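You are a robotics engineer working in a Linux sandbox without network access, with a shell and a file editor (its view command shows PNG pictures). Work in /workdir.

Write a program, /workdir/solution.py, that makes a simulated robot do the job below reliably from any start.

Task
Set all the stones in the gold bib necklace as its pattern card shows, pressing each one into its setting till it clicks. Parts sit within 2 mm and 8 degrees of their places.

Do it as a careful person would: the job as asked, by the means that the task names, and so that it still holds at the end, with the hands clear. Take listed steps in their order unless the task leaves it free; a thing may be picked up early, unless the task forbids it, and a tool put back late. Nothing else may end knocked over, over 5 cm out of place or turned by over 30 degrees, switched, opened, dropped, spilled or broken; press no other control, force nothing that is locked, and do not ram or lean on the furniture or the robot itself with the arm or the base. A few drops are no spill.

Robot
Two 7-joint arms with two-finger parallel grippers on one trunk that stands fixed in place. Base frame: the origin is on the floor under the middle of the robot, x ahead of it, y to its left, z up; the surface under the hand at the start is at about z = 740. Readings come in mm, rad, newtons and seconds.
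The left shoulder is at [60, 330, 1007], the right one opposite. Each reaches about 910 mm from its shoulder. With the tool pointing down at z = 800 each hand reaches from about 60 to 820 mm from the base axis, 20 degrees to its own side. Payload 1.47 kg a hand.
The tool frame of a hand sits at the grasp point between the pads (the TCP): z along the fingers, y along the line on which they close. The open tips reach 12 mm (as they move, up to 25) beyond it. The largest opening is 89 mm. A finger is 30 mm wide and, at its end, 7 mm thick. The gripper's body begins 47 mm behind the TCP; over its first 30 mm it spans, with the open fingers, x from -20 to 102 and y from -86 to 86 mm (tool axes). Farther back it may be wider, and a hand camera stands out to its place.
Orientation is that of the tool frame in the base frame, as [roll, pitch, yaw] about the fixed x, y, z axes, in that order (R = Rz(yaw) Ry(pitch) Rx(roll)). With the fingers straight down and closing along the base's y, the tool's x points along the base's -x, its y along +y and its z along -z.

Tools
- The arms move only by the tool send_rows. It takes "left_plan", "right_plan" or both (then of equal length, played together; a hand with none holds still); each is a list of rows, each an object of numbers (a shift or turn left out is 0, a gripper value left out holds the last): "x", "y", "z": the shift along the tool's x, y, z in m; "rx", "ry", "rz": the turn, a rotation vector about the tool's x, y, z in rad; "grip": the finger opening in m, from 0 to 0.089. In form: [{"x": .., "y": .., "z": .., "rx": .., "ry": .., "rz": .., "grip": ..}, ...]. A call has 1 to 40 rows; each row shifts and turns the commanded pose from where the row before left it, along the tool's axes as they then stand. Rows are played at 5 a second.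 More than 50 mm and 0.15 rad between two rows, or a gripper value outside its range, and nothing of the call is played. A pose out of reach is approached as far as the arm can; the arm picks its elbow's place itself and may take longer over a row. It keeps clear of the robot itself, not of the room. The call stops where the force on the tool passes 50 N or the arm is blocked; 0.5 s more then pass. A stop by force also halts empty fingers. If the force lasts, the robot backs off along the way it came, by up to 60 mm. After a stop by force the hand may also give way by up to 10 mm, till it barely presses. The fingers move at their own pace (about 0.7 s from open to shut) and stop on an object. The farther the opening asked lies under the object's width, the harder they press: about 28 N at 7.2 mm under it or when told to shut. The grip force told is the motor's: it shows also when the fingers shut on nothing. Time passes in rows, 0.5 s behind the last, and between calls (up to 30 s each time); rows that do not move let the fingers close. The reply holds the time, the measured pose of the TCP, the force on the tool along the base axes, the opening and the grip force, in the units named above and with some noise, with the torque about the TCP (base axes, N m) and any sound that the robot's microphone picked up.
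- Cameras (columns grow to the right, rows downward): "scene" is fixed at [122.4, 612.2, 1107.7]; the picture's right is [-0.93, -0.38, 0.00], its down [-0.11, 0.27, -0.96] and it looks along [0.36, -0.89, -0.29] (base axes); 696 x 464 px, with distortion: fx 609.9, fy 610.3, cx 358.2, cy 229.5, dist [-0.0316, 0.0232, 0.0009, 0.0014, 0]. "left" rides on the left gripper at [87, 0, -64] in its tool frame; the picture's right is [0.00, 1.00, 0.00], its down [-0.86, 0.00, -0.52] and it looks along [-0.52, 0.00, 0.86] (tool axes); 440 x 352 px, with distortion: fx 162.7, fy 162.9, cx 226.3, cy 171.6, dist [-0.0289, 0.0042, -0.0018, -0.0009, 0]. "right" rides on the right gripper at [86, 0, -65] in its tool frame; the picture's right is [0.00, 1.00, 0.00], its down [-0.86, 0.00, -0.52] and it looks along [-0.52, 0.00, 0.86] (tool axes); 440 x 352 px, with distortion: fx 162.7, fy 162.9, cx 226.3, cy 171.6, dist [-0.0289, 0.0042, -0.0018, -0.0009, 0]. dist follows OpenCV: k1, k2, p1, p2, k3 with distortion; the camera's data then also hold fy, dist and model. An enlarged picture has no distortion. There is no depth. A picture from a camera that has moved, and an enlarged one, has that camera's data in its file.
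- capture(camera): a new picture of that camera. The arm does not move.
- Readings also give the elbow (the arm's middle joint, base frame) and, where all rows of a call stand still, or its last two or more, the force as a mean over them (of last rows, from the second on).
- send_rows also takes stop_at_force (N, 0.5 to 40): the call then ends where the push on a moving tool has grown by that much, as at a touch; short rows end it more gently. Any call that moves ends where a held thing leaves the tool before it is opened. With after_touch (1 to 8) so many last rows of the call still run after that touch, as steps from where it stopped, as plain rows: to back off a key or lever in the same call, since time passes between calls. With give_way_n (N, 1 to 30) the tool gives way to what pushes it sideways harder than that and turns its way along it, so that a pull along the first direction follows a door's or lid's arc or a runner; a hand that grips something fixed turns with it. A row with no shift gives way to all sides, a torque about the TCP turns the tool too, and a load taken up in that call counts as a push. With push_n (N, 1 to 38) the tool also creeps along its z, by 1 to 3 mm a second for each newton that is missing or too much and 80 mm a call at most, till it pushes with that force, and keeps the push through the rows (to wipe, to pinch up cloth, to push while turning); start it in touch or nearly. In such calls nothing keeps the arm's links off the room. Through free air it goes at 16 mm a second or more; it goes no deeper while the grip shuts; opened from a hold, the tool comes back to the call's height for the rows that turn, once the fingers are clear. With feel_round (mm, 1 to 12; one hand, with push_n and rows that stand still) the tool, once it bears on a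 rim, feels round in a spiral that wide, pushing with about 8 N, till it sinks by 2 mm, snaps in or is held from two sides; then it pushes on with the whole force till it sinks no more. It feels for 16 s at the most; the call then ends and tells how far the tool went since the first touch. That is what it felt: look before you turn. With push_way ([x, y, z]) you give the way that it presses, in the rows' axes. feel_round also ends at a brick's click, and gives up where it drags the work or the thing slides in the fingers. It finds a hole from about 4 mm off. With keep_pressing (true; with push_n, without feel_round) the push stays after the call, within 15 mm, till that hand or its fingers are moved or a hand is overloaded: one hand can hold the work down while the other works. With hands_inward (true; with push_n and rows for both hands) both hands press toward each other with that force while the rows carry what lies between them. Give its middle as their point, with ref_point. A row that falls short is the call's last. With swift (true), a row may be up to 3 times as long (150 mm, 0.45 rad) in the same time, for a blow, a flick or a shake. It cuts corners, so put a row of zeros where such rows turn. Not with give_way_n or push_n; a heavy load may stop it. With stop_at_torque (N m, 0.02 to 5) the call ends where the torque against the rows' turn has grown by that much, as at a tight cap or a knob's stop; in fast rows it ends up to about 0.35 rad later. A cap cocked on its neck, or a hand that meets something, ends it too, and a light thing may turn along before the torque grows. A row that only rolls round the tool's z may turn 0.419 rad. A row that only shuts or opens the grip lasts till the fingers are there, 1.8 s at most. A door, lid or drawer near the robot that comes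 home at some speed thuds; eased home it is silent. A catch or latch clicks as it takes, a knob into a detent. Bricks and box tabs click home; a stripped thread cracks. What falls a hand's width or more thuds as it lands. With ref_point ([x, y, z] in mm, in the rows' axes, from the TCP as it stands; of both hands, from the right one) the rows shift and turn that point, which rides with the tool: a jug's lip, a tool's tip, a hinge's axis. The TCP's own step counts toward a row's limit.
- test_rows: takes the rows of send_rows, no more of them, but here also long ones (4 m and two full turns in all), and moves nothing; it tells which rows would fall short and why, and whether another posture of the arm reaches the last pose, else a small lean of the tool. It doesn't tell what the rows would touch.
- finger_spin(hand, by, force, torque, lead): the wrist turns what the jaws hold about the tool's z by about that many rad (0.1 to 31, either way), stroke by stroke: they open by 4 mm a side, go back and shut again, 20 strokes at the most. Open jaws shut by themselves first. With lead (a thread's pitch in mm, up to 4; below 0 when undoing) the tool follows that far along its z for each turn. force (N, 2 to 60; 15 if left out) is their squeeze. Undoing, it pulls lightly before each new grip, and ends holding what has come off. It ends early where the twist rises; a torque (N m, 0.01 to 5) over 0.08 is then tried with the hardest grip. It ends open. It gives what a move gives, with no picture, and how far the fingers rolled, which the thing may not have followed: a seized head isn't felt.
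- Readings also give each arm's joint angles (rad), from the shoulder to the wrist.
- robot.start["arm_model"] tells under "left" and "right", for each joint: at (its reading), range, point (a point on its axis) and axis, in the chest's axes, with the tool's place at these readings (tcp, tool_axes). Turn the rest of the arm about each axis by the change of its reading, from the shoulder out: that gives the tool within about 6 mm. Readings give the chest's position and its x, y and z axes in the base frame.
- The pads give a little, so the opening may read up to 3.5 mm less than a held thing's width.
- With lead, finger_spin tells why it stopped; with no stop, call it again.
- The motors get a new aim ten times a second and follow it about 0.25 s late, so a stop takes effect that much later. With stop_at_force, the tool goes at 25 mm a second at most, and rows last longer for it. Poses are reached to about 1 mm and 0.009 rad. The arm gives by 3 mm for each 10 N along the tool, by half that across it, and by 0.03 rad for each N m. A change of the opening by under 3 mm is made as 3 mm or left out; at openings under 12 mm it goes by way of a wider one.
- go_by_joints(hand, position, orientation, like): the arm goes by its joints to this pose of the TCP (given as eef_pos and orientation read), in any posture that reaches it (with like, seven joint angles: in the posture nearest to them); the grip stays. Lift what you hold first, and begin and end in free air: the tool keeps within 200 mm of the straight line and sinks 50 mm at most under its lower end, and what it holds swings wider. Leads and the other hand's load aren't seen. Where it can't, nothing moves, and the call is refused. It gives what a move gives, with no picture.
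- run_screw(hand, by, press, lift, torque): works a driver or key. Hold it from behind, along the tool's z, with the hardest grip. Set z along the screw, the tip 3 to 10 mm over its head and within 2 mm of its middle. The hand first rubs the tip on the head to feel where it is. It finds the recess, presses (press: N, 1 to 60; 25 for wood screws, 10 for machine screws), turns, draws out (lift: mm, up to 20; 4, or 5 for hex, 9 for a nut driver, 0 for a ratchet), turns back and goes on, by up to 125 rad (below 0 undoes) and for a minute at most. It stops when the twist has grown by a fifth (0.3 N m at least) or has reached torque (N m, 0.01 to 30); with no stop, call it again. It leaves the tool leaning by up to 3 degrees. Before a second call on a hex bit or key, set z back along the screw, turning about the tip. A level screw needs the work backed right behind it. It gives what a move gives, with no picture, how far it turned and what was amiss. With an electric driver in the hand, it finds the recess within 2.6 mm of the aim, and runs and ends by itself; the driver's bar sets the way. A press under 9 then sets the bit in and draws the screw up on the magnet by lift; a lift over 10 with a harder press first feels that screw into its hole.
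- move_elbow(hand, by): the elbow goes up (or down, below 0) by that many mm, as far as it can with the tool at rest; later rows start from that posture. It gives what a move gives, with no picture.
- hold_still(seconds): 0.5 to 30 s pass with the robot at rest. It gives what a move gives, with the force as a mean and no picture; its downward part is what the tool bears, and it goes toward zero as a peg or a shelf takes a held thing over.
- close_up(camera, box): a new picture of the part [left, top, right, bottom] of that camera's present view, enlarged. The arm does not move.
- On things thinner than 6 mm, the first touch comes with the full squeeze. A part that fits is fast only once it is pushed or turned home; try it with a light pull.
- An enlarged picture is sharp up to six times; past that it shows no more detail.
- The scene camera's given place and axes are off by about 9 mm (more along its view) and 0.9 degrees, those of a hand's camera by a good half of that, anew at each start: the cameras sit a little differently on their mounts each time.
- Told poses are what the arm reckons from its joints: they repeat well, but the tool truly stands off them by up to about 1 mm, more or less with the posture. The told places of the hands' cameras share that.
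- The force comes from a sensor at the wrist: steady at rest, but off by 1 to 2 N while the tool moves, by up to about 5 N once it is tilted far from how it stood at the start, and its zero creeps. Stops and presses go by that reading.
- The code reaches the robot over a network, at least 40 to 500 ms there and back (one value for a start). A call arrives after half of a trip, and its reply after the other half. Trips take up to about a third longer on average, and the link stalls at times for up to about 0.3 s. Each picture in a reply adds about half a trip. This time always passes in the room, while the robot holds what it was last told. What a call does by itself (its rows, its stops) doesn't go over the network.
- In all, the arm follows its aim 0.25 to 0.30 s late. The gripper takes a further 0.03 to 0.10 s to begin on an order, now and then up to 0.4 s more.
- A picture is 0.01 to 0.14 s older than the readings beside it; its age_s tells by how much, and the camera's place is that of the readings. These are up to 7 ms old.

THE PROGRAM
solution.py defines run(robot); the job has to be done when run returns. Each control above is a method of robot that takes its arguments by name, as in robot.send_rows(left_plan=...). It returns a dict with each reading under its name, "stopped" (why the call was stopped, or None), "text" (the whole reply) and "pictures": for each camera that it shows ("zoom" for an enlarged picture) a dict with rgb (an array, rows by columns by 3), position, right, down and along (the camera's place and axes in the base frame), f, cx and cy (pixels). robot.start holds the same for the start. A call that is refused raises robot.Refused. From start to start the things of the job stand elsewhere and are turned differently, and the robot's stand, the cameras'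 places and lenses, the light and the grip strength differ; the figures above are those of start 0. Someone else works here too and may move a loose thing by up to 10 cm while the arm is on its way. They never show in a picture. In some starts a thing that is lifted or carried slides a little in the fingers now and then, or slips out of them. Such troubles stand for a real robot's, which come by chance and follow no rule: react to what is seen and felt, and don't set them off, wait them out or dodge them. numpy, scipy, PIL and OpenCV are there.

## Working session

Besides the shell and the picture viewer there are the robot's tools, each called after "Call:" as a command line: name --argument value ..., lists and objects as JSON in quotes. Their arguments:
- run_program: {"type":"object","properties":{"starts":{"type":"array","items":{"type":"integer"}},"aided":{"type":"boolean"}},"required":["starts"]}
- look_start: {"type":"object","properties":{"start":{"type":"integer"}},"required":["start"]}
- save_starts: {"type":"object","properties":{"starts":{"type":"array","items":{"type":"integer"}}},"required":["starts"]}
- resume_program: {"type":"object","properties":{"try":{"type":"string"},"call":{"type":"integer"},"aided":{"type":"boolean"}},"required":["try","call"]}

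Start 0 reads:
clock: 0.0
left_eef_pos: [463.3, -14.8, 1030.4]
left_orientation: [-3.14, 0.002, 3.141]
left_contact_force: [0.0, 0.0, 0.0]
left_torque: [0.0, 0.0, 0.0]
left_gripper_width: 88.8
left_gripper_force: 0.1
left_joint angles: [0.534, 0.178, 0.194, 1.644, -0.035, 1.321, -2.409]
left_elbow: [143.0, 269.0, 1285.9]
right_eef_pos: [365.2, -367.0, 1093.0]
right_orientation: [-3.142, -0.002, -3.142]
right_contact_force: [0.0, 0.0, 0.0]
right_torque: [0.0, 0.0, 0.0]
right_gripper_width: 88.8
right_gripper_force: 0.0
right_joint angles: [-1.009, -0.74, 0.574, 2.18, 0.375, 1.614, 2.594]
right_elbow: [-4.0, -175.0, 1253.0]
chest position: [0.1, 0.1, 1006.9]
chest axes: [[1.0, 0.0, 0.0], [0.0, 1.0, 0.0], [0.0, 0.0, 1.0]]
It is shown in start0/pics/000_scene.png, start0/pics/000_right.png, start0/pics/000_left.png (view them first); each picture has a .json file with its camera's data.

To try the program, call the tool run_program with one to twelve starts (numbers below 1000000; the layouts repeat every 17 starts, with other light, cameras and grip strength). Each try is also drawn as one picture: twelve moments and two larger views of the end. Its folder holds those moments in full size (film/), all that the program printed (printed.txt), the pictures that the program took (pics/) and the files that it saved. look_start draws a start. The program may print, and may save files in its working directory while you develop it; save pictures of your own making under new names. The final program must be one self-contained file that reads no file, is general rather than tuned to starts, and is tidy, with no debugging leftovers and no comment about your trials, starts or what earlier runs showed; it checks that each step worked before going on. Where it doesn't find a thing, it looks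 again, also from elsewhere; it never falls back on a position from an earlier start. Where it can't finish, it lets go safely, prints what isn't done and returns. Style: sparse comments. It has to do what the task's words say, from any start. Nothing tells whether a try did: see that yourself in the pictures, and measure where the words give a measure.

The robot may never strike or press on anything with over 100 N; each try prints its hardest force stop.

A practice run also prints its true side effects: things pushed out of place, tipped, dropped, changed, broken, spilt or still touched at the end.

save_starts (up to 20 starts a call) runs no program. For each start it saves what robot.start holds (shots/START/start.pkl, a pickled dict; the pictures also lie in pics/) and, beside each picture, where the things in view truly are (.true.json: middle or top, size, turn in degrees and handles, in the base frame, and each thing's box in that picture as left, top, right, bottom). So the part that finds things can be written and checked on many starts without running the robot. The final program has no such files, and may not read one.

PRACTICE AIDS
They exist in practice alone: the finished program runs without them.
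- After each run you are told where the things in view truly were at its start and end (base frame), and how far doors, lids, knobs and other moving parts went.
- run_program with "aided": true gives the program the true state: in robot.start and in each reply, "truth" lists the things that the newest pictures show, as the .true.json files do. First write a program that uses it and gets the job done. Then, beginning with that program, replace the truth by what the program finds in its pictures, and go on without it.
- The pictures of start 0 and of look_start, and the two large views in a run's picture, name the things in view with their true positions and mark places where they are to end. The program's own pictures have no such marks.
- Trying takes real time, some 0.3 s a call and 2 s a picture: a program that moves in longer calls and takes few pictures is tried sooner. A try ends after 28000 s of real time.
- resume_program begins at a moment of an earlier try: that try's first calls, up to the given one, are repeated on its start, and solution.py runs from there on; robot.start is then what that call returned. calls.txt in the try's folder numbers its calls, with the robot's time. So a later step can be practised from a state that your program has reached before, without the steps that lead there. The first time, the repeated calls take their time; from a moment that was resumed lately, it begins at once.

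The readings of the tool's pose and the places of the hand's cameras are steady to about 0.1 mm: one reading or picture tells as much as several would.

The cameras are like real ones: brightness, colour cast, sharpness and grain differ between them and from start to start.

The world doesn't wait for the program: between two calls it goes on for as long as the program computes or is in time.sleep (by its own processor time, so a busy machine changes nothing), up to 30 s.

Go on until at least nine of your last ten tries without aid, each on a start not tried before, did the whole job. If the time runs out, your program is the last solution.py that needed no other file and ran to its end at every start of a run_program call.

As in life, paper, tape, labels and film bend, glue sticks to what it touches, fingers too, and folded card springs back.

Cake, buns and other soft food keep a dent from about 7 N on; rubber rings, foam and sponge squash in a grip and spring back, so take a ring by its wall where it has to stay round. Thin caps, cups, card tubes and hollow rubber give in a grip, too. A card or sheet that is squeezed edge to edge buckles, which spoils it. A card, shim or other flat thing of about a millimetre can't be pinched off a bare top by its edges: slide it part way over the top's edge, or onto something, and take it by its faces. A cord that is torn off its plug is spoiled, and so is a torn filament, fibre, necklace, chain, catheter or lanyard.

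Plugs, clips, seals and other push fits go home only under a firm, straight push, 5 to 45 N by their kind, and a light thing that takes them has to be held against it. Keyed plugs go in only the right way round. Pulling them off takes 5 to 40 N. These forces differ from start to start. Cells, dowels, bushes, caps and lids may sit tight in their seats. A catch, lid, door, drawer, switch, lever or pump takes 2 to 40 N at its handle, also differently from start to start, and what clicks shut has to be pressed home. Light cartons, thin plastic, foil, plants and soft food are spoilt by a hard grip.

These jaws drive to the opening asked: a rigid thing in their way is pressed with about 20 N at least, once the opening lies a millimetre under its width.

```bash
cd /workdir; ls -laR . | head -50; cat start0/pics/*.json; nproc; free -g; python3 -V
```

```text
.:
total 16
drwxr-xr-x  4 agent agent 4096 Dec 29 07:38 .
drwxr-xr-x 22 root  root  4096 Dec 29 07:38 ..
drwxr-xr-x  2 agent agent 4096 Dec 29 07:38 pics
drwxr-xr-x  3 agent agent 4096 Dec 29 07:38 start0

./pics:
total 8
drwxr-xr-x 2 agent agent 4096 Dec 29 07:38 .
drwxr-xr-x 4 agent agent 4096 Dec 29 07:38 ..

./start0:
total 12
drwxr-xr-x 3 agent agent 4096 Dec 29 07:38 .
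drwxr-xr-x 4 agent agent 4096 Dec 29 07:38 ..
drwxr-xr-x 2 agent agent 4096 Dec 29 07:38 pics

./start0/pics:
total 876
drwxr-xr-x 2 agent agent   4096 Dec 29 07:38 .
drwxr-xr-x 3 agent agent   4096 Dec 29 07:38 ..
-rw-r--r-- 1 agent agent    274 Jan  1  1970 000_left.json
-rw-r--r-- 1 agent agent 215296 Jan  1  1970 000_left.png
-rw-r--r-- 1 agent agent    274 Jan  1  1970 000_right.json
-rw-r--r-- 1 agent agent 251424 Jan  1  1970 000_right.png
-rw-r--r-- 1 agent agent    274 Jan  1  1970 000_scene.json
-rw-r--r-- 1 agent agent 404543 Jan  1  1970 000_scene.png
{"position": [375.9, -15.3, 1095.3], "right": [0.0002, 1.0, -0.0006], "down": [0.8557, 0.0002, 0.5174], "along": [0.5174, -0.0006, -0.8557], "f": 162.7, "cx": 226.3, "cy": 171.6, "fy": 162.9, "dist": [-0.0289, 0.0042, -0.0018, -0.0009, 0], "model": "radial", "age_s": 0.029}{"position": [279.9, -367.0, 1157.7], "right": [0.0005, 1.0, 0.0014], "down": [0.8574, -0.0011, 0.5146], "along": [0.5146, 0.0008, -0.8574], "f": 162.7, "cx": 226.3, "cy": 171.6, "fy": 162.9, "dist": [-0.0289, 0.0042, -0.0018, -0.0009, 0], "model": "radial", "age_s": 0.049}{"position": [122.4, 612.2, 1107.7], "right": [-0.9265, -0.3762, 0.0], "down": [-0.1106, 0.2725, -0.9558], "along": [0.3595, -0.8856, -0.2941], "f": 609.9, "cx": 358.2, "cy": 229.5, "fy": 610.3, "dist": [-0.0316, 0.0232, 0.0009, 0.0014, 0], "model": "radial", "age_s": 0.05}2
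               total        used        free      shared  buff/cache   available
Mem:               3           0           3           0           0           3
Swap:              0           0           0
Python 3.13.15
```

View /workdir/start0/pics/000_scene.png

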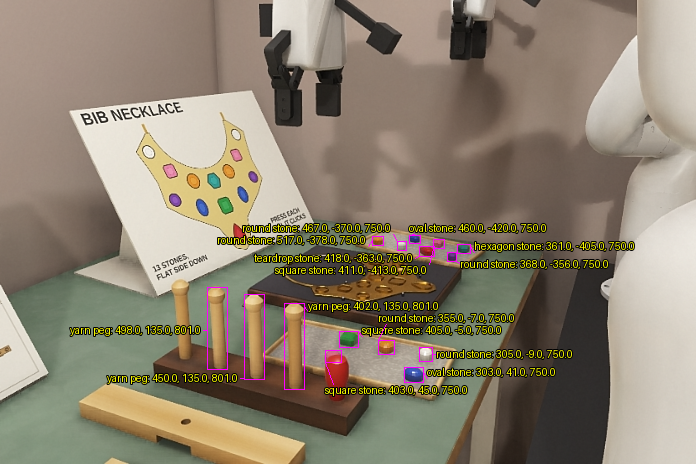

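View /workdir/start0/pics/000_left.png

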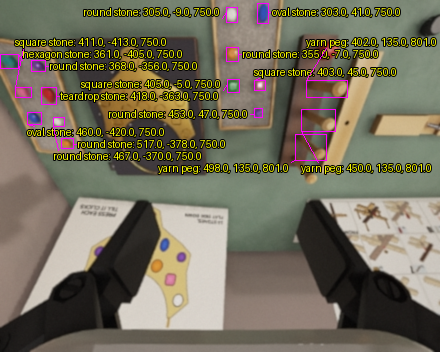

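View /workdir/start0/pics/000_right.png

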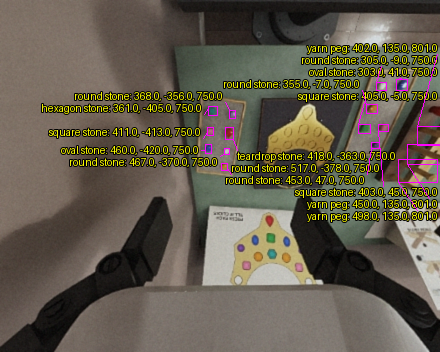

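Call:
save_starts --starts '[0,1,2,3,4,5,6,7,8,9,10,11,12,13,14,15,16]'

```text
shots/0: start.pkl, pics/000_scene.true.json, pics/000_right.true.json, pics/000_left.true.json
shots/1: start.pkl, pics/000_scene.true.json, pics/000_right.true.json, pics/000_left.true.json
shots/2: start.pkl, pics/000_scene.true.json, pics/000_right.true.json, pics/000_left.true.json
shots/3: start.pkl, pics/000_scene.true.json, pics/000_right.true.json, pics/000_left.true.json
shots/4: start.pkl, pics/000_scene.true.json, pics/000_right.true.json, pics/000_left.true.json
shots/5: start.pkl, pics/000_scene.true.json, pics/000_right.true.json, pics/000_left.true.json
shots/6: start.pkl, pics/000_scene.true.json, pics/000_right.true.json, pics/000_left.true.json
shots/7: start.pkl, pics/000_scene.true.json, pics/000_right.true.json, pics/000_left.true.json
shots/8: start.pkl, pics/000_scene.true.json, pics/000_right.true.json, pics/000_left.true.json
shots/9: start.pkl, pics/000_scene.true.json, pics/000_right.true.json, pics/000_left.true.json
shots/10: start.pkl, pics/000_scene.true.json, pics/000_right.true.json, pics/000_left.true.json
shots/11: start.pkl, pics/000_scene.true.json, pics/000_right.true.json, pics/000_left.true.json
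shots/12: start.pkl, pics/000_scene.true.json, pics/000_right.true.json, pics/000_left.true.json
shots/13: start.pkl, pics/000_scene.true.json, pics/000_right.true.json, pics/000_left.true.json
shots/14: start.pkl, pics/000_scene.true.json, pics/000_right.true.json, pics/000_left.true.json
shots/15: start.pkl, pics/000_scene.true.json, pics/000_right.true.json, pics/000_left.true.json
shots/16: start.pkl, pics/000_scene.true.json, pics/000_right.true.json, pics/000_left.true.json
```

```bash
cd /workdir; ls shots/0 shots/0/pics; for c in scene left right; do cat shots/0/pics/000_$c.true.json; echo; done; python3 -c "
import pickle
s=pickle.load(open('shots/0/start.pkl','rb'))
for k,v in s.items():
    if k=='pictures':
        for c,p in v.items(): print(c,{a:(b if a!='rgb' else b.shape) for a,b in p.items()})
    else: print(k,repr(v))
"
```

```text
shots/0:
pics
start.pkl

shots/0/pics:
000_left.json
000_left.png
000_left.true.json
000_right.json
000_right.png
000_right.true.json
000_scene.json
000_scene.png
000_scene.true.json
{"time_s": 0.0, "things": [{"name": "teardrop stone", "centre": [418.0, -363.0, 750.0], "size": [20.0, 28.0, 12.0], "yaw": -98.0, "tilt": 0, "foot_top_z": [744.0, 756.0], "box": [419, 246, 434, 256]}, {"name": "square stone", "centre": [405.0, -5.0, 750.0], "size": [20.0, 20.0, 12.0], "yaw": -88.0, "tilt": 0, "foot_top_z": [744.0, 756.0], "box": [339, 331, 358, 347]}, {"name": "hexagon stone", "centre": [361.0, -405.0, 750.0], "size": [22.0, 19.0, 12.0], "yaw": -98.0, "tilt": 0, "foot_top_z": [744.0, 756.0], "box": [457, 244, 470, 253]}, {"name": "oval stone", "centre": [303.0, 41.0, 750.0], "size": [16.0, 22.0, 12.0], "yaw": -88.0, "tilt": 0, "foot_top_z": [744.0, 756.0], "box": [404, 367, 423, 382]}, {"name": "oval stone", "centre": [460.0,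 -420.0, 750.0], "size": [16.0, 22.0, 12.0], "yaw": -98.0, "tilt": 0, "foot_top_z": [744.0, 756.0], "box": [409, 235, 420, 243]}, {"name": "round stone", "centre": [355.0, -7.0, 750.0], "size": [19.0, 19.0, 12.0], "yaw": -88.0, "tilt": 0, "foot_top_z": [744.0, 756.0], "box": [378, 340, 394, 354]}, {"name": "round stone", "centre": [517.0, -378.0, 750.0], "size": [19.0, 19.0, 12.0], "yaw": -98.0, "tilt": 0, "foot_top_z": [744.0, 756.0], "box": [372, 236, 383, 245]}, {"name": "round stone", "centre": [368.0, -356.0, 750.0], "size": [16.0, 16.0, 12.0], "yaw": -98.0, "tilt": 0, "foot_top_z": [744.0, 756.0], "box": [447, 252, 456, 261]}, {"name": "round stone", "centre": [453.0, 47.0, 750.0], "size": [16.0, 16.0, 12.0], "yaw": -88.0, "tilt": 0, "foot_top_z": [744.0, 756.0]}, {"name": "square stone", "centre": [403.0, 45.0, 750.0], "size": [16.0, 16.0, 12.0], "yaw": -88.0, "tilt": 0, "foot_top_z": [744.0, 756.0], "box": [325, 350, 341, 362]}, {"name": "square stone", "centre": [411.0, -413.0, 750.0], "size": [16.0, 16.0, 12.0], "yaw": -98.0, "tilt": 0, "foot_top_z": [744.0, 756.0], "box": [433, 239, 444, 248]}, {"name": "round stone", "centre": [467.0, -370.0, 750.0], "size": [16.0, 16.0, 12.0], "yaw": -98.0, "tilt": 0, "foot_top_z": [744.0, 756.0], "box": [397, 241, 406, 250]}, {"name": "round stone", "centre": [305.0, -9.0, 750.0], "size": [16.0, 16.0, 12.0], "yaw": -88.0, "tilt": 0, "foot_top_z": [744.0, 756.0], "box": [419, 347, 432, 361]}, {"name": "yarn peg", "centre": [450.0, 135.0, 801.0], "size": [19.0, 19.0, 107.0], "yaw": -90.0, "tilt": 0, "foot_top_z": [748.0, 855.0], "box": [244, 294, 264, 379]}, {"name": "yarn peg", "centre": [498.0, 135.0, 801.0], "size": [19.0, 19.0, 107.0], "yaw": -90.0, "tilt": 0, "foot_top_z": [748.0, 855.0], "box": [207, 287, 227, 369]}, {"name":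 "yarn peg", "centre": [402.0, 135.0, 801.0], "size": [19.0, 19.0, 107.0], "yaw": -90.0, "tilt": 0, "foot_top_z": [748.0, 855.0], "box": [284, 303, 304, 389]}]}
{"time_s": 0.0, "things": [{"name": "teardrop stone", "centre": [418.0, -363.0, 750.0], "size": [20.0, 28.0, 12.0], "yaw": -98.0, "tilt": 0, "foot_top_z": [744.0, 756.0], "box": [41, 87, 56, 104]}, {"name": "square stone", "centre": [405.0, -5.0, 750.0], "size": [20.0, 20.0, 12.0], "yaw": -88.0, "tilt": 0, "foot_top_z": [744.0, 756.0], "box": [227, 79, 239, 92]}, {"name": "hexagon stone", "centre": [361.0, -405.0, 750.0], "size": [22.0, 19.0, 12.0], "yaw": -98.0, "tilt": 0, "foot_top_z": [744.0, 756.0], "box": [0, 54, 18, 68]}, {"name": "oval stone", "centre": [303.0, 41.0, 750.0], "size": [16.0, 22.0, 12.0], "yaw": -88.0, "tilt": 0, "foot_top_z": [744.0, 756.0], "box": [257, 3, 268, 23]}, {"name": "oval stone", "centre": [460.0, -420.0, 750.0], "size": [16.0, 22.0, 12.0], "yaw": -98.0, "tilt": 0, "foot_top_z": [744.0, 756.0], "box": [27, 112, 41, 124]}, {"name": "round stone", "centre": [355.0, -7.0, 750.0], "size": [19.0, 19.0, 12.0], "yaw": -88.0, "tilt": 0, "foot_top_z": [744.0, 756.0], "box": [226, 47, 238, 61]}, {"name": "round stone", "centre": [517.0, -378.0, 750.0], "size": [19.0, 19.0, 12.0], "yaw": -98.0, "tilt": 0, "foot_top_z": [744.0, 756.0], "box": [61, 138, 73, 148]}, {"name": "round stone", "centre": [368.0, -356.0, 750.0], "size": [16.0, 16.0, 12.0], "yaw": -98.0, "tilt": 0, "foot_top_z": [744.0, 756.0], "box": [31, 60, 45, 71]}, {"name": "round stone", "centre": [453.0, 47.0, 750.0], "size": [16.0, 16.0, 12.0], "yaw": -88.0, "tilt": 0, "foot_top_z": [744.0, 756.0], "box": [254, 108, 262, 117]}, {"name": "square stone", "centre": [403.0, 45.0, 750.0], "size": [16.0, 16.0, 12.0], "yaw": -88.0, "tilt":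 0, "foot_top_z": [744.0, 756.0], "box": [254, 80, 265, 90]}, {"name": "square stone", "centre": [411.0, -413.0, 750.0], "size": [16.0, 16.0, 12.0], "yaw": -98.0, "tilt": 0, "foot_top_z": [744.0, 756.0], "box": [15, 87, 31, 97]}, {"name": "round stone", "centre": [467.0, -370.0, 750.0], "size": [16.0, 16.0, 12.0], "yaw": -98.0, "tilt": 0, "foot_top_z": [744.0, 756.0], "box": [53, 117, 64, 126]}, {"name": "round stone", "centre": [305.0, -9.0, 750.0], "size": [16.0, 16.0, 12.0], "yaw": -88.0, "tilt": 0, "foot_top_z": [744.0, 756.0], "box": [226, 7, 237, 22]}, {"name": "yarn peg", "centre": [450.0, 135.0, 801.0], "size": [19.0, 19.0, 107.0], "yaw": -90.0, "tilt": 0, "foot_top_z": [748.0, 855.0], "box": [301, 109, 335, 131]}, {"name": "yarn peg", "centre": [498.0, 135.0, 801.0], "size": [19.0, 19.0, 107.0], "yaw": -90.0, "tilt": 0, "foot_top_z": [748.0, 855.0], "box": [295, 134, 326, 160]}, {"name": "yarn peg", "centre": [402.0, 135.0, 801.0], "size": [19.0, 19.0, 107.0], "yaw": -90.0, "tilt": 0, "foot_top_z": [748.0, 855.0], "box": [306, 80, 347, 97]}]}
{"time_s": 0.0, "things": [{"name": "teardrop stone", "centre": [418.0, -363.0, 750.0], "size": [20.0, 28.0, 12.0], "yaw": -98.0, "tilt": 0, "foot_top_z": [744.0, 756.0], "box": [225, 127, 233, 139]}, {"name": "square stone", "centre": [405.0, -5.0, 750.0], "size": [20.0, 20.0, 12.0], "yaw": -88.0, "tilt": 0, "foot_top_z": [744.0, 756.0], "box": [358, 124, 370, 133]}, {"name": "hexagon stone", "centre": [361.0, -405.0, 750.0], "size": [22.0, 19.0, 12.0], "yaw": -98.0, "tilt": 0, "foot_top_z": [744.0, 756.0], "box": [208, 106, 217, 115]}, {"name": "oval stone", "centre": [303.0, 41.0, 750.0], "size": [16.0, 22.0, 12.0], "yaw": -88.0, "tilt": 0, "foot_top_z": [744.0, 756.0], "box": [396, 79, 407, 90]}, {"name": "oval stone",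 "centre": [460.0, -420.0, 750.0], "size": [16.0, 22.0, 12.0], "yaw": -98.0, "tilt": 0, "foot_top_z": [744.0, 756.0], "box": [205, 144, 211, 153]}, {"name": "round stone", "centre": [355.0, -7.0, 750.0], "size": [19.0, 19.0, 12.0], "yaw": -88.0, "tilt": 0, "foot_top_z": [744.0, 756.0], "box": [366, 104, 377, 113]}, {"name": "round stone", "centre": [517.0, -378.0, 750.0], "size": [19.0, 19.0, 12.0], "yaw": -98.0, "tilt": 0, "foot_top_z": [744.0, 756.0], "box": [221, 163, 227, 170]}, {"name": "round stone", "centre": [368.0, -356.0, 750.0], "size": [16.0, 16.0, 12.0], "yaw": -98.0, "tilt": 0, "foot_top_z": [744.0, 756.0], "box": [229, 110, 235, 118]}, {"name": "round stone", "centre": [453.0, 47.0, 750.0], "size": [16.0, 16.0, 12.0], "yaw": -88.0, "tilt": 0, "foot_top_z": [744.0, 756.0], "box": [371, 142, 379, 148]}, {"name": "square stone", "centre": [403.0, 45.0, 750.0], "size": [16.0, 16.0, 12.0], "yaw": -88.0, "tilt": 0, "foot_top_z": [744.0, 756.0], "box": [378, 124, 388, 131]}, {"name": "square stone", "centre": [411.0, -413.0, 750.0], "size": [16.0, 16.0, 12.0], "yaw": -98.0, "tilt": 0, "foot_top_z": [744.0, 756.0], "box": [207, 127, 213, 135]}, {"name": "round stone", "centre": [467.0, -370.0, 750.0], "size": [16.0, 16.0, 12.0], "yaw": -98.0, "tilt": 0, "foot_top_z": [744.0, 756.0], "box": [224, 148, 229, 154]}, {"name": "round stone", "centre": [305.0, -9.0, 750.0], "size": [16.0, 16.0, 12.0], "yaw": -88.0, "tilt": 0, "foot_top_z": [744.0, 756.0], "box": [376, 82, 386, 90]}, {"name": "yarn peg", "centre": [450.0, 135.0, 801.0], "size": [19.0, 19.0, 107.0], "yaw": -90.0, "tilt": 0, "foot_top_z": [748.0, 855.0], "box": [407, 144, 451, 164]}, {"name": "yarn peg", "centre": [498.0, 135.0, 801.0], "size": [19.0, 19.0, 107.0], "yaw": -90.0, "tilt": 0, "foot_top_z": [748.0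, 855.0], "box": [398, 159, 437, 182]}, {"name": "yarn peg", "centre": [402.0, 135.0, 801.0], "size": [19.0, 19.0, 107.0], "yaw": -90.0, "tilt": 0, "foot_top_z": [748.0, 855.0], "box": [417, 126, 458, 145]}]}
stopped None
text 'clock: 0.0\nleft_eef_pos: [463.3, -14.8, 1030.4]\nleft_orientation: [-3.14, 0.002, 3.141]\nleft_contact_force: [0.0, 0.0, 0.0]\nleft_torque: [0.0, 0.0, 0.0]\nleft_gripper_width: 88.8\nleft_gripper_force: 0.1\nleft_joint angles: [0.534, 0.178, 0.194, 1.644, -0.035, 1.321, -2.409]\nleft_elbow: [143.0, 269.0, 1285.9]\nright_eef_pos: [365.2, -367.0, 1093.0]\nright_orientation: [-3.142, -0.002, -3.142]\nright_contact_force: [0.0, 0.0, 0.0]\nright_torque: [0.0, 0.0, 0.0]\nright_gripper_width: 88.8\nright_gripper_force: 0.0\nright_joint angles: [-1.009, -0.74, 0.574, 2.18, 0.375, 1.614, 2.594]\nright_elbow: [-4.0, -175.0, 1253.0]\nchest position: [0.1, 0.1, 1006.9]\nchest axes: [[1.0, 0.0, 0.0], [0.0, 1.0, 0.0], [0.0, 0.0, 1.0]]'
clock 0.0
left_eef_pos [463.3, -14.8, 1030.4]
left_orientation [-3.14, 0.002, 3.141]
left_contact_force [0.0, 0.0, 0.0]
left_torque [0.0, 0.0, 0.0]
left_gripper_width 88.8
left_gripper_force 0.1
left_joint angles [0.534, 0.178, 0.194, 1.644, -0.035, 1.321, -2.409]
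left_elbow [143.0, 269.0, 1285.9]
right_eef_pos [365.2, -367.0, 1093.0]
right_orientation [-3.142, -0.002, -3.142]
right_contact_force [0.0, 0.0, 0.0]
right_torque [0.0, 0.0, 0.0]
right_gripper_width 88.8
right_gripper_force 0.0
right_joint angles [-1.009, -0.74, 0.574, 2.18, 0.375, 1.614, 2.594]
right_elbow [-4.0, -175.0, 1253.0]
chest position [0.1, 0.1, 1006.9]
chest axes [[1.0, 0.0, 0.0], [0.0, 1.0, 0.0], [0.0, 0.0, 1.0]]
scene {'position': array([ 122.4,  612.2, 1107.7]), 'right': array([-0.9265, -0.3762,  0.    ]), 'down': array([-0.1106,  0.2725, -0.9558]), 'along': array([ 0.3595, -0.8856, -0.2941]), 'f': 609.9, 'cx': 358.2, 'cy': 229.5, 'fy': 610.3, 'dist': array([-0.0316,  0.0232,  0.0009,  0.0014,  0.    ]), 'model': 'radial', 'age_s': 0.05, 'rgb': (464, 696, 3)}
right {'position': array([ 279.9, -367. , 1157.7]), 'right': array([5.0e-04, 1.0e+00, 1.4e-03]), 'down': array([ 0.8574, -0.0011,  0.5146]), 'along': array([ 5.146e-01,  8.000e-04, -8.574e-01]), 'f': 162.7, 'cx': 226.3, 'cy': 171.6, 'fy': 162.9, 'dist': array([-0.0289,  0.0042, -0.0018, -0.0009,  0.    ]), 'model': 'radial', 'age_s': 0.049, 'rgb': (352, 440, 3)}
left {'position': array([ 375.9,  -15.3, 1095.3]), 'right': array([ 2.e-04,  1.e+00, -6.e-04]), 'down': array([8.557e-01, 2.000e-04, 5.174e-01]), 'along': array([ 5.174e-01, -6.000e-04, -8.557e-01]), 'f': 162.7, 'cx': 226.3, 'cy': 171.6, 'fy': 162.9, 'dist': array([-0.0289,  0.0042, -0.0018, -0.0009,  0.    ]), 'model': 'radial', 'age_s': 0.029, 'rgb': (352, 440, 3)}
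arm_model {'left': {'at': [0.53337, 0.17855, 0.19321, 1.64375, -0.03508, 1.32069, -2.4089], 'range': [[-3.05433, 3.05433], [-2.02458, 2.05949], [-3.05433, 3.05433], [-0.05236, 3.15905], [-3.05433, 3.05433], [-1.65806, 3.10669], [-3.05433, 3.05433]], 'point': [[60.0, 330.0, 0.0], [60.0, 330.0, 0.0], [104.8, 303.5, 288.3], [143.3, 269.1, 279.2], [406.2, 36.5, 270.1], [406.2, 36.5, 270.1], [462.9, -14.5, 173.3]], 'axis': [[0.0, 0.0, -1.0], [0.5084, 0.8611, 0.0], [-0.1529, 0.0903, -0.9841], [0.6616, 0.7491, -0.0341], [-0.721, 0.648, 0.2456], [0.6684, 0.7438, -0.0002], [-0.0013, 0.0014, 1.0]], 'slides': [False, False, False, False, False, False, False], 'tcp': [463.1, -14.7, 23.5], 'tool_axes': [[-1.0, -0.0005, -0.0013], [-0.0005, 1.0, -0.0014], [0.0013, -0.0014, -1.0]]}, 'right': {'at': [-1.00967, -0.73985, 0.57352, 2.17922, 0.37437, 1.6153, 2.59356], 'range': [[-3.05433, 3.05433], [-2.02458, 2.05949], [-3.05433, 3.05433], [-0.05236, 3.15905], [-3.05433, 3.05433], [-1.65806, 3.10669], [-3.05433, 3.05433]], 'point': [[60.0, -330.0, 0.0], [60.0, -330.0, 0.0], [-45.1, -162.8, 216.4], [-3.7, -175.2, 246.1], [300.6, -327.5, 332.8], [300.6, -327.5, 332.8], [365.3, -367.1, 235.6]], 'axis': [[0.0, 0.0, 1.0], [0.8466, 0.5322, 0.0], [-0.3588, 0.5708, 0.7386], [0.4978, 0.7863, -0.3658], [0.853, -0.5202, 0.0425], [0.5207, 0.8537, -0.0005], [-0.0018, 0.0006, -1.0]], 'slides': [False, False, False, False, False, False, False], 'tcp': [365.1, -367.0, 85.8], 'tool_axes': [[-1.0, -0.0003, 0.0018], [-0.0003, 1.0, 0.0006], [-0.0018, 0.0006, -1.0]]}}
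```

```bash
cd /workdir; python3 -c "
from PIL import Image
for c,(w,h),n in (('scene',(696,464),3),):
  for part,rng in enumerate((range(0,9),range(9,17))):
    im=Image.new('RGB',(w*3,h*3))
    for j,i in enumerate(rng):
        im.paste(Image.open(f'shots/{i}/pics/000_{c}.png'),((j%3)*w,(j//3)*h))
    im.save(f'/tmp/m_{c}{part}.png')
for c in ('left','right'):
    w,h=440,352
    im=Image.new('RGB',(w*5,h*4))
    for i in range(17):
        im.paste(Image.open(f'shots/{i}/pics/000_{c}.png'),((i%5)*w,(i//5)*h))
    im.save(f'/tmp/m_{c}.png')
"
```

```text
(no output)
```

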